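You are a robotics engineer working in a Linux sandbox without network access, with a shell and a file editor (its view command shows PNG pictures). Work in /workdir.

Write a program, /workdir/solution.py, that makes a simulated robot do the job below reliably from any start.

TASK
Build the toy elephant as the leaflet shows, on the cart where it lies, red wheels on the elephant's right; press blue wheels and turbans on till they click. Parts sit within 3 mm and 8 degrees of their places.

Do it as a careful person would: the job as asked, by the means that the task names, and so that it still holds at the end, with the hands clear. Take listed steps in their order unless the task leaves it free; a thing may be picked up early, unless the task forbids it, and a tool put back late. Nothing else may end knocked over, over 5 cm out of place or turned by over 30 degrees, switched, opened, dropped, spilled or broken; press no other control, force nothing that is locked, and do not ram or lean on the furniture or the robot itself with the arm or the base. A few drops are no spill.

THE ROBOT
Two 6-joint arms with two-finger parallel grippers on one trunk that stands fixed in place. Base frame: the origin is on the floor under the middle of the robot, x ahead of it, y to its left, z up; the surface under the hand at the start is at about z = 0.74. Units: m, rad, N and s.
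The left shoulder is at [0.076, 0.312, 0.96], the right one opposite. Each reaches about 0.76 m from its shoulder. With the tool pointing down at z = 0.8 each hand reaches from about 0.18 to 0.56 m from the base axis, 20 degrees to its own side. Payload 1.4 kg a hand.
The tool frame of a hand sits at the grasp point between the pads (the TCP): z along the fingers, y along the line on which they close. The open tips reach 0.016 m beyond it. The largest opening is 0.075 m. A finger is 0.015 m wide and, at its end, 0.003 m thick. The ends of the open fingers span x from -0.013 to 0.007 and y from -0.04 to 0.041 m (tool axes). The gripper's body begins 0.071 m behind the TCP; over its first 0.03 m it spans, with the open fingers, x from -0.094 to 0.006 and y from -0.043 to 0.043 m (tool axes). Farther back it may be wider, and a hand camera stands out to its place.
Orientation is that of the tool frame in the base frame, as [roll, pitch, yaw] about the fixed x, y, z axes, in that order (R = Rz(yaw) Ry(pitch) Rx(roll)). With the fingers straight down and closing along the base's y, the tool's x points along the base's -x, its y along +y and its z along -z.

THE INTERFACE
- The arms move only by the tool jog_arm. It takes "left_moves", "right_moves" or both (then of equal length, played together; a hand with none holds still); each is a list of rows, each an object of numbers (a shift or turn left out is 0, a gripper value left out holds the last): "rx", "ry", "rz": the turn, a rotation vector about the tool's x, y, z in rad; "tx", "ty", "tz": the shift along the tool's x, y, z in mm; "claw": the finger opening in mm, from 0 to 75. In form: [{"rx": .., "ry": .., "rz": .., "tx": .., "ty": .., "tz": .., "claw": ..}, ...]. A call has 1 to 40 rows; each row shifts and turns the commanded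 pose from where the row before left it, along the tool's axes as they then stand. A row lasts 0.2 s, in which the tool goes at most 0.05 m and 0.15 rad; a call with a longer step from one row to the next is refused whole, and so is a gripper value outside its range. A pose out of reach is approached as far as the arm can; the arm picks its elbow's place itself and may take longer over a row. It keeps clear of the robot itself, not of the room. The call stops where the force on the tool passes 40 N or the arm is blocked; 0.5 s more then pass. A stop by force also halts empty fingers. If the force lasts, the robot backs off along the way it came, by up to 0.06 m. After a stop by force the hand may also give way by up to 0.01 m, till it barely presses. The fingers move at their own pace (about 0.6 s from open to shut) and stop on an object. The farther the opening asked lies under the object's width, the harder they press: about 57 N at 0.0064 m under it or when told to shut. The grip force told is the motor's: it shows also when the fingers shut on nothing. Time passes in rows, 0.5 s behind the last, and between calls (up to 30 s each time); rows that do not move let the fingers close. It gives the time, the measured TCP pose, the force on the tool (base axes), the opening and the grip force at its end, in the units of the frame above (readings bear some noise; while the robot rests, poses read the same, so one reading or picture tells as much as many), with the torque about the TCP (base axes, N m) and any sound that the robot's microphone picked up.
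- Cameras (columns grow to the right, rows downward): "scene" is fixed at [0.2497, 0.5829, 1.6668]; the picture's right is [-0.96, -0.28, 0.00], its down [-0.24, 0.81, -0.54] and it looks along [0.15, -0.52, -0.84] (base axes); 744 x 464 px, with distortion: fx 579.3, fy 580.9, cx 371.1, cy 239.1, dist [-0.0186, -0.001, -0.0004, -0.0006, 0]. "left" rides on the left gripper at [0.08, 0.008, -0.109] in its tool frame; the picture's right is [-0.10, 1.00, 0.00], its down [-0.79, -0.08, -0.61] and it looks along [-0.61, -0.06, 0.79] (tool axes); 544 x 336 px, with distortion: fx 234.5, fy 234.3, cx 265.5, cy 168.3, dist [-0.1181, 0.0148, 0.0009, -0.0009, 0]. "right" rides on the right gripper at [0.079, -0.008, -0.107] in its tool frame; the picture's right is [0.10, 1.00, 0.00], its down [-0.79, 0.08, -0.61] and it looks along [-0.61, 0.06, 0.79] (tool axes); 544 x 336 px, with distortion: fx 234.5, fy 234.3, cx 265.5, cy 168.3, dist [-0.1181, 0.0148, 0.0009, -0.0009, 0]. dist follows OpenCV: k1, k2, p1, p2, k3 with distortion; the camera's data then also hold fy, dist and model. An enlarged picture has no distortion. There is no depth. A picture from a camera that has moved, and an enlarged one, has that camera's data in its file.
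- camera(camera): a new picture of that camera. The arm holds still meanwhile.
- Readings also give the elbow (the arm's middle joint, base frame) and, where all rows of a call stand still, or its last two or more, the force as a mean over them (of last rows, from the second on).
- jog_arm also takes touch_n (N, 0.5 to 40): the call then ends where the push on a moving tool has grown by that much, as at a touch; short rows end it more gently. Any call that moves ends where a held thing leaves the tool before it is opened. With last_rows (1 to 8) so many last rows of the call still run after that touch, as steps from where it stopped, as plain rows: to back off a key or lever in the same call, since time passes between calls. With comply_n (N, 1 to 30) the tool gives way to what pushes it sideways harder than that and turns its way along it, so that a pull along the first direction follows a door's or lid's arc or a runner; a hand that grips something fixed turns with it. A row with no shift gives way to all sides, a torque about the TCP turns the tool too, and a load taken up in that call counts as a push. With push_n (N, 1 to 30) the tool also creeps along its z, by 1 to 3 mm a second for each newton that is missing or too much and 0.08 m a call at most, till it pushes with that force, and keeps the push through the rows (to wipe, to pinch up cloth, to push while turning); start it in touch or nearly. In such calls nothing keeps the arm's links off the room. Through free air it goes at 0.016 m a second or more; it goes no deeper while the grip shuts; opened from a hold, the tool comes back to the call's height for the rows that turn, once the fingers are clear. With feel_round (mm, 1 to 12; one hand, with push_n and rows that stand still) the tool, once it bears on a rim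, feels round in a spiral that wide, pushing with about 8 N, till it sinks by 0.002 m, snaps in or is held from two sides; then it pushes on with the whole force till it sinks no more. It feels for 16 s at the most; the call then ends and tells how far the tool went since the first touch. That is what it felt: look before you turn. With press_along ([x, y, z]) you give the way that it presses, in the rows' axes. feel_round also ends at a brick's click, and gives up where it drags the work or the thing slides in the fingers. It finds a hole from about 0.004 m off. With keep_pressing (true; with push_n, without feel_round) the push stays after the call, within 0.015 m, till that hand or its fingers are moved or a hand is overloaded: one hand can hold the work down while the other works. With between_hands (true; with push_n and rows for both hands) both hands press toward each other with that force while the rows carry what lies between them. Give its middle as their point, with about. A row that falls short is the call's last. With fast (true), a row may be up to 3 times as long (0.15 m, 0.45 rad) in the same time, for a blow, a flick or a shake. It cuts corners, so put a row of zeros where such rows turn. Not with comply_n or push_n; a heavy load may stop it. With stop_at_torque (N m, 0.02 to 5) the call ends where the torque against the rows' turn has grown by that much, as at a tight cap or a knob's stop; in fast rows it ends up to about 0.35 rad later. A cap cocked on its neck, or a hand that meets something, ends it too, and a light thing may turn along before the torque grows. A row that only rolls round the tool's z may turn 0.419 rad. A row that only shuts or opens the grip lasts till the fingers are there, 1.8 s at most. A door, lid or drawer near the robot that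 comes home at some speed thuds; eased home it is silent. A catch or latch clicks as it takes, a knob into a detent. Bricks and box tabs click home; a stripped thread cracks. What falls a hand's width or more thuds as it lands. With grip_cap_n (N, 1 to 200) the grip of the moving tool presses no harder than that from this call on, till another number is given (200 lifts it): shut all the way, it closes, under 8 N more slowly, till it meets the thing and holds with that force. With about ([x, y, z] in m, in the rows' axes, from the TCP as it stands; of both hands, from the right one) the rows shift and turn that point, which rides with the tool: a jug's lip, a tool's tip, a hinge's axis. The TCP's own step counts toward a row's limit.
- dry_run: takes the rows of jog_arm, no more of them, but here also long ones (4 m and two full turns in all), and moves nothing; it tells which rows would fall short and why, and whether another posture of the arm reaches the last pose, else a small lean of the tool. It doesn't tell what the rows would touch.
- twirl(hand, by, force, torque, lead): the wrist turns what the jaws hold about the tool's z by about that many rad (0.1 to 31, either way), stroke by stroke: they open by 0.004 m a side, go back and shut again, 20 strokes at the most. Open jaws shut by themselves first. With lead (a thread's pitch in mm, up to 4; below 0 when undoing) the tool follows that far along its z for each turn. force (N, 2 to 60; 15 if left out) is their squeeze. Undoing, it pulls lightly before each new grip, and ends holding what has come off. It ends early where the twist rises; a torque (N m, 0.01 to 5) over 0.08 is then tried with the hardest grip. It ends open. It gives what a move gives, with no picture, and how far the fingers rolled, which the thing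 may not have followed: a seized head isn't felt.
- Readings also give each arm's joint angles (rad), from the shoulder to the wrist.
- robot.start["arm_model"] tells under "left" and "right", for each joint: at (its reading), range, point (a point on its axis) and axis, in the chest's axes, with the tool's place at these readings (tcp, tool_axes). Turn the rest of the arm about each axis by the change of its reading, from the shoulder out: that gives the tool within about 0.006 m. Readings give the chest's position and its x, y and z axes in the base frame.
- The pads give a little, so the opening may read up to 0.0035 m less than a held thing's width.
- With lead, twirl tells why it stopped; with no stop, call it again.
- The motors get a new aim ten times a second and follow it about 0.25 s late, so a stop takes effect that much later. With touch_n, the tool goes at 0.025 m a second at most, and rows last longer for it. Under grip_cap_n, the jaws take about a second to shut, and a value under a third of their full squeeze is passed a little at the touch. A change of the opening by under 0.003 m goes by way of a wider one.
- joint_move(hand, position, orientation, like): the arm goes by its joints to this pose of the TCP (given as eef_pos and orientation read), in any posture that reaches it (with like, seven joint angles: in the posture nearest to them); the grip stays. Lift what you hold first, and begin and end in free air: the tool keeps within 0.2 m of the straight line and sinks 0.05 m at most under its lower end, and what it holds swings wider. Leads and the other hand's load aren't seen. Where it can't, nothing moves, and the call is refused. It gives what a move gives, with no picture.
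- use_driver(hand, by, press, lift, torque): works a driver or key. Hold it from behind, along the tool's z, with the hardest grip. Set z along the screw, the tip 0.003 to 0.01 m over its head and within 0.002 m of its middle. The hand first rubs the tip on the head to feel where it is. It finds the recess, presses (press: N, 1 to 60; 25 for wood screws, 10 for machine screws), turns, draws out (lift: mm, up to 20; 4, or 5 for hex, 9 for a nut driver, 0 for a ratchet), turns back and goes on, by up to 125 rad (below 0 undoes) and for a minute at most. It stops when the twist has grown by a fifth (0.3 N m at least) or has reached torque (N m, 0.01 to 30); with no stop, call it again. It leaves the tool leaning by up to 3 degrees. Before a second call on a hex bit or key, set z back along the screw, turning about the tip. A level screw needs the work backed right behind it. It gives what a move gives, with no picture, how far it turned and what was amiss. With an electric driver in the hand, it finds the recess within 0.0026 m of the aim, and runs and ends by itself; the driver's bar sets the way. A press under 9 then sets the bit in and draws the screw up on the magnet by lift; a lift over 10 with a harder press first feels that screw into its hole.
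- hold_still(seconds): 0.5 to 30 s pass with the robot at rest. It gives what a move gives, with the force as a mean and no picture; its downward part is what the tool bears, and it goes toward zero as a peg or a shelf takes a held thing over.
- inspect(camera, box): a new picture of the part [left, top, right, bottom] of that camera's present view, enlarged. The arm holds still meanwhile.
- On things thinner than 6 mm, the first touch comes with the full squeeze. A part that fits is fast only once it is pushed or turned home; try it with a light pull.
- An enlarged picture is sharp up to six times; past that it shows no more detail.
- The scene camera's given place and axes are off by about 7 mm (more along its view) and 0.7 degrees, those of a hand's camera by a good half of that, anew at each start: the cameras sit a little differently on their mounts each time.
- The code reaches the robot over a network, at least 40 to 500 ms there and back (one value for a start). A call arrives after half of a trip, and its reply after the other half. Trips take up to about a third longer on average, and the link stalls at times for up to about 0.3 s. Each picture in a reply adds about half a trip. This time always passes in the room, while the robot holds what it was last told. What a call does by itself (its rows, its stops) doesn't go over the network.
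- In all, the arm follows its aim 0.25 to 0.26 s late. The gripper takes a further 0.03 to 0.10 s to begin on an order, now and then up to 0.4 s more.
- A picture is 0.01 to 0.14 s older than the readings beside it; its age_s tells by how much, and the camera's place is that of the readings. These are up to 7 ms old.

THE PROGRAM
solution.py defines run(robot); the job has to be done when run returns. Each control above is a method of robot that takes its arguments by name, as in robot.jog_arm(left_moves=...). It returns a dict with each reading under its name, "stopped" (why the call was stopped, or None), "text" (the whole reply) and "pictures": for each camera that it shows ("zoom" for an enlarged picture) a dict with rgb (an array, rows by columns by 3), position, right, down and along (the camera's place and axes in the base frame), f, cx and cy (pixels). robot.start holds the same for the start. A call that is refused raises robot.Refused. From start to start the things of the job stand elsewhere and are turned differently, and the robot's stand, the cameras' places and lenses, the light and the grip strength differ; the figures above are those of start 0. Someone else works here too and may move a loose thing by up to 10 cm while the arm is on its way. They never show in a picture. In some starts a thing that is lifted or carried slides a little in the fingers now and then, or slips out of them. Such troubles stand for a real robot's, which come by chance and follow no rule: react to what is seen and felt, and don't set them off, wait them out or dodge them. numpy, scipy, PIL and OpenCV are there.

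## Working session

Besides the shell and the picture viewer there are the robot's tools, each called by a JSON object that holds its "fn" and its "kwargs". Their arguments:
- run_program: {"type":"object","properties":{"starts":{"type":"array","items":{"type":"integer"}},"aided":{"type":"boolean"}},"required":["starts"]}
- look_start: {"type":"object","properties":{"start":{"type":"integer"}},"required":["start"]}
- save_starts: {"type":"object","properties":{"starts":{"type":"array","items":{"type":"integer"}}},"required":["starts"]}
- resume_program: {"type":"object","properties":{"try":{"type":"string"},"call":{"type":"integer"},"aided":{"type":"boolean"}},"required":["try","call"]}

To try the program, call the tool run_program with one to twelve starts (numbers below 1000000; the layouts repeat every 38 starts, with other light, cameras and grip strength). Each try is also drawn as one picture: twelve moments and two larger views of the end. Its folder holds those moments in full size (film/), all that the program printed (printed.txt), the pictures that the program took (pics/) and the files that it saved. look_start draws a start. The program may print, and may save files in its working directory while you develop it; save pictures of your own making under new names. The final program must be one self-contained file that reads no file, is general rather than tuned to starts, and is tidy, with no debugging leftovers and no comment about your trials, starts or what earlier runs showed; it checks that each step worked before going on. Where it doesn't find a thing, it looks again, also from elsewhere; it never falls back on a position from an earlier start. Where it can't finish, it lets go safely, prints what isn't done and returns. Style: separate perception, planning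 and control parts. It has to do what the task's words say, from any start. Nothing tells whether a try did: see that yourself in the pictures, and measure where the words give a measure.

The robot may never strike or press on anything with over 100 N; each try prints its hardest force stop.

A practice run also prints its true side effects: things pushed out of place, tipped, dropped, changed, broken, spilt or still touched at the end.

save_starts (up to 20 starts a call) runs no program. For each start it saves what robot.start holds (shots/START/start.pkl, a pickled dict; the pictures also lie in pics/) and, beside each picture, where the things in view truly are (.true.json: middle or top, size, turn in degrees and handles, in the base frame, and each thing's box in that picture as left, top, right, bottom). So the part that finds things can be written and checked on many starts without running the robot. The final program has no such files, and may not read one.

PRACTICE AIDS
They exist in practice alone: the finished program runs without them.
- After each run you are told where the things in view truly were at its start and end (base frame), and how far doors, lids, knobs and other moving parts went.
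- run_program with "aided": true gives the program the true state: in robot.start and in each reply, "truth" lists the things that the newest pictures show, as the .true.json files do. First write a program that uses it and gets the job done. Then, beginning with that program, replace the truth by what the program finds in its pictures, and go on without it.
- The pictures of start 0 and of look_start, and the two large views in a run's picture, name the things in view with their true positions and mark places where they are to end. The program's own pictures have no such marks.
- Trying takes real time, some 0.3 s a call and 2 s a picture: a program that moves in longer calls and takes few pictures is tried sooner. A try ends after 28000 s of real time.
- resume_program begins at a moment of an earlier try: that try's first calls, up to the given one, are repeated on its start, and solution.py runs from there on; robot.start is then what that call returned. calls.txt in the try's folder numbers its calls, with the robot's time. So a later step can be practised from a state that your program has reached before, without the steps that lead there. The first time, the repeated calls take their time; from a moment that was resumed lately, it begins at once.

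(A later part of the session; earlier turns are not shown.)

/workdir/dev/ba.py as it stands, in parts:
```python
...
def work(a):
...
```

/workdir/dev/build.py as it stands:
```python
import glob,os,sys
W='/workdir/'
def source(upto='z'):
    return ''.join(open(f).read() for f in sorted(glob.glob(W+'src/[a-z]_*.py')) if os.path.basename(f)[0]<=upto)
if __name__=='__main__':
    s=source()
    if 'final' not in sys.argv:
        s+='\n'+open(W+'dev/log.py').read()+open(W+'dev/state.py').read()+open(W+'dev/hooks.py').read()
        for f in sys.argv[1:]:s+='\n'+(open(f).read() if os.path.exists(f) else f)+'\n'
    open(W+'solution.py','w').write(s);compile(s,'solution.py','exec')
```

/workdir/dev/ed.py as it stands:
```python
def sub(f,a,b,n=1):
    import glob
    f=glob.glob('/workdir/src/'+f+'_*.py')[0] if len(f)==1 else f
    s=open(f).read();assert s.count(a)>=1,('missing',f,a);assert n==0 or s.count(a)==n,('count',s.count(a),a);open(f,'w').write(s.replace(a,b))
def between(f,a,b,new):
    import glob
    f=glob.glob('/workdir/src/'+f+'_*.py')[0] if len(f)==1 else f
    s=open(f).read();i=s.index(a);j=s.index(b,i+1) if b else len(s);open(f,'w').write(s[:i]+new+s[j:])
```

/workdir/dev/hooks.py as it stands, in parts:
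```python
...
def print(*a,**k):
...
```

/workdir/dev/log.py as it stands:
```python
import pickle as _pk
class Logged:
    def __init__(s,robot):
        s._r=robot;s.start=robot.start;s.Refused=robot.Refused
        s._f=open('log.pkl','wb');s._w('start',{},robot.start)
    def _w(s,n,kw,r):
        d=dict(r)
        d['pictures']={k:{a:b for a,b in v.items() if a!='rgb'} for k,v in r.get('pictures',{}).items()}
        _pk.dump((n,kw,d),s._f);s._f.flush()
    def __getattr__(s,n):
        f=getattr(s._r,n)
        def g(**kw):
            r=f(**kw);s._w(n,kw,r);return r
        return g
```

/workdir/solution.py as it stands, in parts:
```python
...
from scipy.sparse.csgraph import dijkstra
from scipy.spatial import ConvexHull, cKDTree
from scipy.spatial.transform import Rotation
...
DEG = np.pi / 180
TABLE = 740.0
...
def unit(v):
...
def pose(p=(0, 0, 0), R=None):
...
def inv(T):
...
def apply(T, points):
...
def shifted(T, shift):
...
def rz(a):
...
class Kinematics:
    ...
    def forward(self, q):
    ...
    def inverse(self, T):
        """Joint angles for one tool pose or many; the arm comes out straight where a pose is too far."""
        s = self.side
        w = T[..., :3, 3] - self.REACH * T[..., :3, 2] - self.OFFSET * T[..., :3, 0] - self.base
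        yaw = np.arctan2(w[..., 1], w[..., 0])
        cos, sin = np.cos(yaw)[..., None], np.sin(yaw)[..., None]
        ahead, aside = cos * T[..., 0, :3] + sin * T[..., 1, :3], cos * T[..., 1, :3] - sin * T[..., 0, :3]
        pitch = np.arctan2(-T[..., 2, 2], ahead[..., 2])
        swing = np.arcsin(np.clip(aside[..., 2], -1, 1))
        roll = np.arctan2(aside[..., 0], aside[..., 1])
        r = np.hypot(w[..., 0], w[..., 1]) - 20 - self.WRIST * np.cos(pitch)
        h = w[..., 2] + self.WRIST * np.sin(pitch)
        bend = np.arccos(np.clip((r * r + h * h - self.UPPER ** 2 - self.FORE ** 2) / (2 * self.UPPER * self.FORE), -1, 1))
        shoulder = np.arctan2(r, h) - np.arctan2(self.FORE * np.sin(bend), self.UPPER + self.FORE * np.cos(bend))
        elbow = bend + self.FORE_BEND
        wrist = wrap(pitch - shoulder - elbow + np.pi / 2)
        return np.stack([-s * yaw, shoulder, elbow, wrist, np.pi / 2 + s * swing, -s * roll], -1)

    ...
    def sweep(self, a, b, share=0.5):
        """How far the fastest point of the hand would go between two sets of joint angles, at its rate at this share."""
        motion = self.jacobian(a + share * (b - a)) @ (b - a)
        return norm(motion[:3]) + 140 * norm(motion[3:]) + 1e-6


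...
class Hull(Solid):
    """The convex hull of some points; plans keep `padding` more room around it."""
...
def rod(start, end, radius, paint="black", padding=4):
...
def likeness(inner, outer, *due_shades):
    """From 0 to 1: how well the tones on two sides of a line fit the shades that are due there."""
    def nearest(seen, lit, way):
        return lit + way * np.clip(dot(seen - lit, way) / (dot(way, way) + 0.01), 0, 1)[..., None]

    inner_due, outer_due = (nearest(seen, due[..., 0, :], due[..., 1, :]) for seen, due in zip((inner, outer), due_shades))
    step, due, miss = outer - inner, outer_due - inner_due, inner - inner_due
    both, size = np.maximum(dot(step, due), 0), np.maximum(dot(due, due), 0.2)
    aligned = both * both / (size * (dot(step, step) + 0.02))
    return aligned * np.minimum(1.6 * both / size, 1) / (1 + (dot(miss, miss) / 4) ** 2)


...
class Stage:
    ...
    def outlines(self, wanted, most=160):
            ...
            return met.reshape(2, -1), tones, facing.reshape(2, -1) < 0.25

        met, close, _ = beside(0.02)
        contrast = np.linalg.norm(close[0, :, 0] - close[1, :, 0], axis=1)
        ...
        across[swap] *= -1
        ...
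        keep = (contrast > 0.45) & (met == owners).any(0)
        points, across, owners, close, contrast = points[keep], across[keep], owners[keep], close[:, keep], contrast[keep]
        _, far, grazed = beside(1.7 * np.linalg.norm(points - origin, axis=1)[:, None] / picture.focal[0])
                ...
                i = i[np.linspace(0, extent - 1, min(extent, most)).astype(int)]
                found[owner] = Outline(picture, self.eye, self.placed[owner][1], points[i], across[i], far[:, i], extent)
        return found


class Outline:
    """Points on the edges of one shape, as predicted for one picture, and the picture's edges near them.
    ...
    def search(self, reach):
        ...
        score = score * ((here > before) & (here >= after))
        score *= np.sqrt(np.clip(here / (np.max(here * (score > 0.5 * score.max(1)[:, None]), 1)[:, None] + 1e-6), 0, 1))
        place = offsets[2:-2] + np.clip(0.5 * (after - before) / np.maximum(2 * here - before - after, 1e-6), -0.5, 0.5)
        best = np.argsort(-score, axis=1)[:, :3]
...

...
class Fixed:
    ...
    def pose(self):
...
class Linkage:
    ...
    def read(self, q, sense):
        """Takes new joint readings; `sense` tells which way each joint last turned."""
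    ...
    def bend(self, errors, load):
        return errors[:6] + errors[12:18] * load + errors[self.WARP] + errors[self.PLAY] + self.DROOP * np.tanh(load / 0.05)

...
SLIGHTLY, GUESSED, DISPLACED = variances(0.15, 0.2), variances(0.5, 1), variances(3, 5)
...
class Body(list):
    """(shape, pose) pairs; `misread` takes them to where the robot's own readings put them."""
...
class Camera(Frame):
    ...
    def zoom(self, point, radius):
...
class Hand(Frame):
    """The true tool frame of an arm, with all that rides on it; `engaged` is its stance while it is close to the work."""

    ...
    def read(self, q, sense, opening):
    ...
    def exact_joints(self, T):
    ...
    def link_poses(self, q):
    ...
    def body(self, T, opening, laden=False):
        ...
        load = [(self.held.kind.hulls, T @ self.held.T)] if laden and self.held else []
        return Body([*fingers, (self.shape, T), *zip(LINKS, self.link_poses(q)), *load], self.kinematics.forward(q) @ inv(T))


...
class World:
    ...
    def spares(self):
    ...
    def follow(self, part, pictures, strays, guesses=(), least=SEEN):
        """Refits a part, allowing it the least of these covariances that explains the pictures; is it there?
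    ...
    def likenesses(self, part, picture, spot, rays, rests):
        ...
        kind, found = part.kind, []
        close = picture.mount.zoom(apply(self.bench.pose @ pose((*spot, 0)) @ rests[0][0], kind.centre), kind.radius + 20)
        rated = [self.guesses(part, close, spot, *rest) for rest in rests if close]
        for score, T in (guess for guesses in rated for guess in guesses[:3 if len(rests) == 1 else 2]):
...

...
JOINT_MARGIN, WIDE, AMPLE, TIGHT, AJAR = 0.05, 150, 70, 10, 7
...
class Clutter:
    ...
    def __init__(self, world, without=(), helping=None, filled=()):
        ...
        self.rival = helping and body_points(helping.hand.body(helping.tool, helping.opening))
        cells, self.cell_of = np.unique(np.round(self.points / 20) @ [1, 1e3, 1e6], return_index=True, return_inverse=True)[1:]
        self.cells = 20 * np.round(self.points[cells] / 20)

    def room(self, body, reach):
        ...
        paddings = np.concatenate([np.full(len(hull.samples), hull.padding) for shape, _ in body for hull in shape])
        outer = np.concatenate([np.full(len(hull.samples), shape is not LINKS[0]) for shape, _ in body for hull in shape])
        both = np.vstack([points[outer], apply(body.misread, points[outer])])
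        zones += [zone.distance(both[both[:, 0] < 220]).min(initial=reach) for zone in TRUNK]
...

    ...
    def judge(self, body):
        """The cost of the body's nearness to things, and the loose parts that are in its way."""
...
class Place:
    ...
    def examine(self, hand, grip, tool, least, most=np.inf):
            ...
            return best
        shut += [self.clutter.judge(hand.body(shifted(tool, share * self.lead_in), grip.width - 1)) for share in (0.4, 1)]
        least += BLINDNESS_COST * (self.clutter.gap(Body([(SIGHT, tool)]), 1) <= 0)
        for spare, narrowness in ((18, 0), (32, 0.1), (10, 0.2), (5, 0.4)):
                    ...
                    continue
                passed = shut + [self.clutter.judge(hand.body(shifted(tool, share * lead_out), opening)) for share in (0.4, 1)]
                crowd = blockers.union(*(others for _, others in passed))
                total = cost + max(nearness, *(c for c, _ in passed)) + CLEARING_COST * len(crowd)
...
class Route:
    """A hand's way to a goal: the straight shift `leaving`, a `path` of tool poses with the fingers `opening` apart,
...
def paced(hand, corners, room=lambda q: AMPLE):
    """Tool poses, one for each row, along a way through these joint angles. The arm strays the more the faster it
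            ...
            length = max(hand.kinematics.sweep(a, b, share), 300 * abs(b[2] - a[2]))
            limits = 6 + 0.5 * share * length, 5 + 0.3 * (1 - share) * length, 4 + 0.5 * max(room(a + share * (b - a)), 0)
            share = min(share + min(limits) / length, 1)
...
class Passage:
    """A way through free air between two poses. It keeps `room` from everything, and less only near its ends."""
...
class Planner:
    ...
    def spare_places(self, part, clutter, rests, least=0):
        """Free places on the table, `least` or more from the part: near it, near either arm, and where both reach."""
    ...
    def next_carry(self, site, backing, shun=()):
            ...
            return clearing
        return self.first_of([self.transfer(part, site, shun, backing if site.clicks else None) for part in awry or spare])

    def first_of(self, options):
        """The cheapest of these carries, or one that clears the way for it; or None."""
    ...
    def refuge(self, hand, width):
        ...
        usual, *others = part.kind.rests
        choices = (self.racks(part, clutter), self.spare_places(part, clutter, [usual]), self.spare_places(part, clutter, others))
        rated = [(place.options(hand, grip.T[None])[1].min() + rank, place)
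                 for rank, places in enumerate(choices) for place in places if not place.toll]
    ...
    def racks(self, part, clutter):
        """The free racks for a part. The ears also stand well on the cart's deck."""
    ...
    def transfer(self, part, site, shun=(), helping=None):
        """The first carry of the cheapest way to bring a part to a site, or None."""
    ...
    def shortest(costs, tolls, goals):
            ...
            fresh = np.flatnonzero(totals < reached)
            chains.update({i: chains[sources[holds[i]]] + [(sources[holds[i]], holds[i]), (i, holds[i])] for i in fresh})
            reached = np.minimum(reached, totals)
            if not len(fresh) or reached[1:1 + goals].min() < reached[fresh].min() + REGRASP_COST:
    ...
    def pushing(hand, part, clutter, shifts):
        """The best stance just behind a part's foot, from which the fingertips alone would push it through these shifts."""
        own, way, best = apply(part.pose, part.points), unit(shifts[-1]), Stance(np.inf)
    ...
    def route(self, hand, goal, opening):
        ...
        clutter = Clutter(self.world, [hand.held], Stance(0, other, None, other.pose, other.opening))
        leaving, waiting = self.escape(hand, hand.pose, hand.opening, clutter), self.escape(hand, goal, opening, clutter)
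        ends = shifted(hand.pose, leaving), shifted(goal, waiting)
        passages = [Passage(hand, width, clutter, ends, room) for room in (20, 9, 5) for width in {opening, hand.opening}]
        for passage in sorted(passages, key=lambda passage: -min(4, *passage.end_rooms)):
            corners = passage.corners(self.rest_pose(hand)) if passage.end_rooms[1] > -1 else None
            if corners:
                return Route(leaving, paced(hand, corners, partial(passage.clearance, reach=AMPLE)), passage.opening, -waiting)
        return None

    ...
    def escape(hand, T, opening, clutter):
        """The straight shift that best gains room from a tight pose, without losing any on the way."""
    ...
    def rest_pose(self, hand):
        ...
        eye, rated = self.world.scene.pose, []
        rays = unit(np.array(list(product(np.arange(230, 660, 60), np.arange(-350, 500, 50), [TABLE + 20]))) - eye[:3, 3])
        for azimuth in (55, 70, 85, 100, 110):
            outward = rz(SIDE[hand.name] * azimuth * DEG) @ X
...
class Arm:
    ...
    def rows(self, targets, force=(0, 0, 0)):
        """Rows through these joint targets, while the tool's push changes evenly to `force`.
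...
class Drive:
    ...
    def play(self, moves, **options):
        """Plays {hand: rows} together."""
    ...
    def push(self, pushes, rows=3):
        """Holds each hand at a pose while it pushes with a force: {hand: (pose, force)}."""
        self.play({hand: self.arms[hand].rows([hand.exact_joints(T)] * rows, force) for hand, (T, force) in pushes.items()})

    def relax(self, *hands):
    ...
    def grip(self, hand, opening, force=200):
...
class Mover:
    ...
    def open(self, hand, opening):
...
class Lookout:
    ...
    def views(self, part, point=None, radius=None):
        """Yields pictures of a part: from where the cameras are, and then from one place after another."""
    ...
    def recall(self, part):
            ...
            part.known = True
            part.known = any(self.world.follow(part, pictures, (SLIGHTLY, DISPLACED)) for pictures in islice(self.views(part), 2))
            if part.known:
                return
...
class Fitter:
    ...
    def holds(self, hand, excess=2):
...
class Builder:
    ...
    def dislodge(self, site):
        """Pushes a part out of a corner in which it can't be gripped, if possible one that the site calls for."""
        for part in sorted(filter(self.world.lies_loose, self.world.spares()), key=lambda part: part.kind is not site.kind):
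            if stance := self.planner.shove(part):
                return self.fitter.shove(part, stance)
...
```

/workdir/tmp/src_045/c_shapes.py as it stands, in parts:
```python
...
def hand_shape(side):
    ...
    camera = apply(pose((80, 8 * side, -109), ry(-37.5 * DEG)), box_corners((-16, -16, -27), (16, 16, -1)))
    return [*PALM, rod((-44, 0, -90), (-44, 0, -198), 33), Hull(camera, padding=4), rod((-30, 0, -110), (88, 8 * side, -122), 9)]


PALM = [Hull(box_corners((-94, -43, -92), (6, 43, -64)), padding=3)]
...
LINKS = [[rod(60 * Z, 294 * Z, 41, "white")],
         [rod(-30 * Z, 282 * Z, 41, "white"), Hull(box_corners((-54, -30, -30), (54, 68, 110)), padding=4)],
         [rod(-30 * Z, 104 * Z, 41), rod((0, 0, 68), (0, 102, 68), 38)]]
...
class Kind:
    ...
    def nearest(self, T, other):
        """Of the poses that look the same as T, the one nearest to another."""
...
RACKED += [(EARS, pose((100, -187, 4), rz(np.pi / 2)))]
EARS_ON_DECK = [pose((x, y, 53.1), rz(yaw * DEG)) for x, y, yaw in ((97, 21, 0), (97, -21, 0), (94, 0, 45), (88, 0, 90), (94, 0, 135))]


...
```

```bash
cd /workdir && sed -n 70,72p src/c_shapes.py && cat > tmp/e.py <<'E'
from ed import *
sub('a','from scipy.spatial import ConvexHull, cKDTree','from scipy.spatial import ConvexHull')
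sub('a','''        bend = np.arccos(np.clip((r * r + h * h - self.UPPER ** 2 - self.FORE ** 2) / (2 * self.UPPER * self.FORE), -1, 1))''',
'''        bend = np.arccos(np.clip((r * r + h * h - self.UPPER ** 2 - self.FORE ** 2) / (2 * self.UPPER * self.FORE),
                                 -1, 1))''')
sub('a','''How far the fastest point of the hand would go between two sets of joint angles, at its rate at this share.''','''How far the hand's fastest point would go between two sets of joint angles, at its rate at this share.''')
sub('c','''    return [*PALM, rod((-44, 0, -90), (-44, 0, -198), 33), Hull(camera, padding=4), rod((-30, 0, -110), (88, 8 * side, -122), 9)]''',
'''    return [*PALM, rod((-44, 0, -90), (-44, 0, -198), 33), Hull(camera, padding=4),
            rod((-30, 0, -110), (88, 8 * side, -122), 9)]''')
sub('c','''EARS_ON_DECK = [pose((x, y, 53.1), rz(yaw * DEG)) for x, y, yaw in ((97, 21, 0), (97, -21, 0), (94, 0, 45), (88, 0, 90), (94, 0, 135))]''',
'''EARS_ON_DECK = [pose((x, y, 53.1), rz(yaw * DEG))
                for x, y, yaw in ((97, 21, 0), (97, -21, 0), (94, 0, 45), (88, 0, 90), (94, 0, 135))]''')
sub('d','''    inner_due, outer_due = (nearest(seen, due[..., 0, :], due[..., 1, :]) for seen, due in zip((inner, outer), due_shades))''',
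'''    inner_due, outer_due = (nearest(seen, due[..., 0, :], due[..., 1, :])
                            for seen, due in zip((inner, outer), due_shades))''')
sub('d','''        points, across, owners, close, contrast = points[keep], across[keep], owners[keep], close[:, keep], contrast[keep]''',
'''        points, across, owners, close, contrast = (points[keep], across[keep], owners[keep], close[:, keep],
                                                   contrast[keep])''')
sub('d','''                found[owner] = Outline(picture, self.eye, self.placed[owner][1], points[i], across[i], far[:, i], extent)''',
'''                found[owner] = Outline(picture, self.eye, self.placed[owner][1], points[i], across[i], far[:, i],
                                       extent)''')
sub('d','''        score *= np.sqrt(np.clip(here / (np.max(here * (score > 0.5 * score.max(1)[:, None]), 1)[:, None] + 1e-6), 0, 1))''',
'''        score *= np.sqrt(np.clip(here / (np.max(here * (score > 0.5 * score.max(1)[:, None]), 1)[:, None] + 1e-6),
                                 0, 1))''')
sub('e','''        return errors[:6] + errors[12:18] * load + errors[self.WARP] + errors[self.PLAY] + self.DROOP * np.tanh(load / 0.05)''',
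'''        return (errors[:6] + errors[12:18] * load + errors[self.WARP] + errors[self.PLAY]
                + self.DROOP * np.tanh(load / 0.05))''')
sub('f','''The true tool frame of an arm, with all that rides on it; `engaged` is its stance while it is close to the work.''','''The true tool frame of an arm, with all that rides on it; `engaged` is its stance while close to the work.''')
sub('f','''        return Body([*fingers, (self.shape, T), *zip(LINKS, self.link_poses(q)), *load], self.kinematics.forward(q) @ inv(T))''',
'''        return Body([*fingers, (self.shape, T), *zip(LINKS, self.link_poses(q)), *load],
                    self.kinematics.forward(q) @ inv(T))''')
sub('f','''        close = picture.mount.zoom(apply(self.bench.pose @ pose((*spot, 0)) @ rests[0][0], kind.centre), kind.radius + 20)''',
'''        close = picture.mount.zoom(apply(self.bench.pose @ pose((*spot, 0)) @ rests[0][0], kind.centre),
                                   kind.radius + 20)''')
sub('g','''        cells, self.cell_of = np.unique(np.round(self.points / 20) @ [1, 1e3, 1e6], return_index=True, return_inverse=True)[1:]''',
'''        cells, self.cell_of = np.unique(np.round(self.points / 20) @ [1, 1e3, 1e6],
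                                        return_index=True, return_inverse=True)[1:]''')
sub('g','''        outer = np.concatenate([np.full(len(hull.samples), shape is not LINKS[0]) for shape, _ in body for hull in shape])''',
'''        outer = np.concatenate([np.full(len(hull.samples), shape is not LINKS[0])
                                for shape, _ in body for hull in shape])''')
sub('g','''        shut += [self.clutter.judge(hand.body(shifted(tool, share * self.lead_in), grip.width - 1)) for share in (0.4, 1)]''',
'''        shut += [self.clutter.judge(hand.body(shifted(tool, share * self.lead_in), grip.width - 1))
                 for share in (0.4, 1)]''')
sub('g','''                passed = shut + [self.clutter.judge(hand.body(shifted(tool, share * lead_out), opening)) for share in (0.4, 1)]''',
'''                passed = shut + [self.clutter.judge(hand.body(shifted(tool, share * lead_out), opening))
                                 for share in (0.4, 1)]''')
sub('g','''            limits = 6 + 0.5 * share * length, 5 + 0.3 * (1 - share) * length, 4 + 0.5 * max(room(a + share * (b - a)), 0)''',
'''            limits = (6 + 0.5 * share * length, 5 + 0.3 * (1 - share) * length,
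                      4 + 0.5 * max(room(a + share * (b - a)), 0))''')
sub('g','''        return self.first_of([self.transfer(part, site, shun, backing if site.clicks else None) for part in awry or spare])''',
'''        return self.first_of([self.transfer(part, site, shun, backing if site.clicks else None)
                              for part in awry or spare])''')
sub('g','''        choices = (self.racks(part, clutter), self.spare_places(part, clutter, [usual]), self.spare_places(part, clutter, others))''',
'''        choices = (self.racks(part, clutter), self.spare_places(part, clutter, [usual]),
                   self.spare_places(part, clutter, others))''')
sub('g','''            chains.update({i: chains[sources[holds[i]]] + [(sources[holds[i]], holds[i]), (i, holds[i])] for i in fresh})''',
'''            chains.update({i: chains[sources[holds[i]]] + [(sources[holds[i]], holds[i]), (i, holds[i])]
                           for i in fresh})''')
sub('g','''The best stance just behind a part's foot, from which the fingertips alone would push it through these shifts.''','''The best stance just behind a part's foot, from which the fingertips alone push it through these shifts.''')
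sub('g','''        leaving, waiting = self.escape(hand, hand.pose, hand.opening, clutter), self.escape(hand, goal, opening, clutter)''',
'''        leaving, waiting = (self.escape(hand, hand.pose, hand.opening, clutter),
                            self.escape(hand, goal, opening, clutter))''')
sub('g','''        passages = [Passage(hand, width, clutter, ends, room) for room in (20, 9, 5) for width in {opening, hand.opening}]''',
'''        passages = [Passage(hand, width, clutter, ends, room)
                    for room in (20, 9, 5) for width in {opening, hand.opening}]''')
sub('g','''                return Route(leaving, paced(hand, corners, partial(passage.clearance, reach=AMPLE)), passage.opening, -waiting)''',
'''                return Route(leaving, paced(hand, corners, partial(passage.clearance, reach=AMPLE)),
                             passage.opening, -waiting)''')
sub('g','''        rays = unit(np.array(list(product(np.arange(230, 660, 60), np.arange(-350, 500, 50), [TABLE + 20]))) - eye[:3, 3])''',
'''        rays = unit(np.array(list(product(np.arange(230, 660, 60), np.arange(-350, 500, 50), [TABLE + 20])))
                    - eye[:3, 3])''')
sub('h','''        self.play({hand: self.arms[hand].rows([hand.exact_joints(T)] * rows, force) for hand, (T, force) in pushes.items()})''',
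'''        self.play({hand: self.arms[hand].rows([hand.exact_joints(T)] * rows, force)
                   for hand, (T, force) in pushes.items()})''')
sub('i','''            part.known = any(self.world.follow(part, pictures, (SLIGHTLY, DISPLACED)) for pictures in islice(self.views(part), 2))''',
'''            part.known = any(self.world.follow(part, pictures, (SLIGHTLY, DISPLACED))
                             for pictures in islice(self.views(part), 2))''')
sub('k','''        for part in sorted(filter(self.world.lies_loose, self.world.spares()), key=lambda part: part.kind is not site.kind):''',
'''        for part in sorted(filter(self.world.lies_loose, self.world.spares()),
                           key=lambda part: part.kind is not site.kind):''')
E
cp solution.py tmp/final_before.py; PYTHONPATH=dev python tmp/e.py
```

```text
    side = [(-45.7, 0), (-20.4, 0), (-20.4, 24), (-17.1, 29.5), (-12, 31.4), (12, 31.4), (17.1, 29.5), (20.4, 24), (20.4, 0),
            (45.7, 0), (45.7, 43), (49, 45.9), (64, 47.9), (70, 52.7), (72.5, 50), (72.2, 30), (74.6, 24),
            (81, 18.5), (87, 18), (94.2, 24), (95.5, 28), (90.5, 29.2), (86.5, 27.2), (84.3, 31),
```

```bash
cd /workdir && cat > tmp/e.py <<'E'
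from ed import *
sub('c','''(20.4, 24), (20.4, 0),
            (45.7, 0),''','''(20.4, 24),
            (20.4, 0), (45.7, 0),''')
E
PYTHONPATH=dev python tmp/e.py && python dev/build.py final && awk 'length>120' solution.py | wc -l && python - <<'E'
import ast
def norm(p):
    t=ast.parse(open(p).read())
    for n in ast.walk(t):
        if isinstance(n,(ast.FunctionDef,ast.ClassDef,ast.Module)) and n.body and isinstance(n.body[0],ast.Expr) and isinstance(n.body[0].value,ast.Constant):
            n.body[0].value.value=''
    t.body=[b for b in t.body if not isinstance(b,(ast.Import,ast.ImportFrom))]
    return ast.dump(t)
print(norm('solution.py')==norm('tmp/final_before.py'))
import importlib.util
sp=importlib.util.spec_from_file_location('s','solution.py');m=importlib.util.module_from_spec(sp);sp.loader.exec_module(m);print(m.run)
E
cp solution.py tmp/final_046.py; cp -r src tmp/src_046; tail -30 solution.py; python -c "
for s in [1002,1007,1011,1016,1019,1021,1025,1029,1033,1037,1041,1049]: print(s,s%38)"
```

```text
0
True
<function run at 0x7f7c80da6a20>
        transfer, fitter = self.planner.next_carry(site, backing, self.shunned[site]), self.fitter
        if transfer is None:
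            return self.dislodge(site)
        fitter.take(transfer.part, transfer.take)
        stance = fitter.bring(transfer)
        if transfer.place.site is None:
            fitter.set_down(stance, transfer.place)
        elif site.kind is WHEEL:
            fitter.back(backing, self.world.part_at(site.base))
            fitter.insert(stance, site, backing)
        else:
            fitter.insert(stance, site)

    def dislodge(self, site):
        """Pushes a part out of a corner in which it can't be gripped, if possible one that the site calls for."""
        for part in sorted(filter(self.world.lies_loose, self.world.spares()),
                           key=lambda part: part.kind is not site.kind):
            if stance := self.planner.shove(part):
                return self.fitter.shove(part, stance)
        raise Setback("no way to do it was found")


def run(robot):
    builder = Builder(robot)
    try:
        builder.build()
        print("The elephant is built.")
    except TROUBLE as setback:
        builder.give_up()
        print(f"Stopped, since {setback}. Not done: {', '.join(site.name for site in builder.undone())}.")
1002 14
1007 19
1011 23
1016 28
1019 31
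1021 33
1025 37
1029 3
1033 7
1037 11
1041 15
1049 23
```

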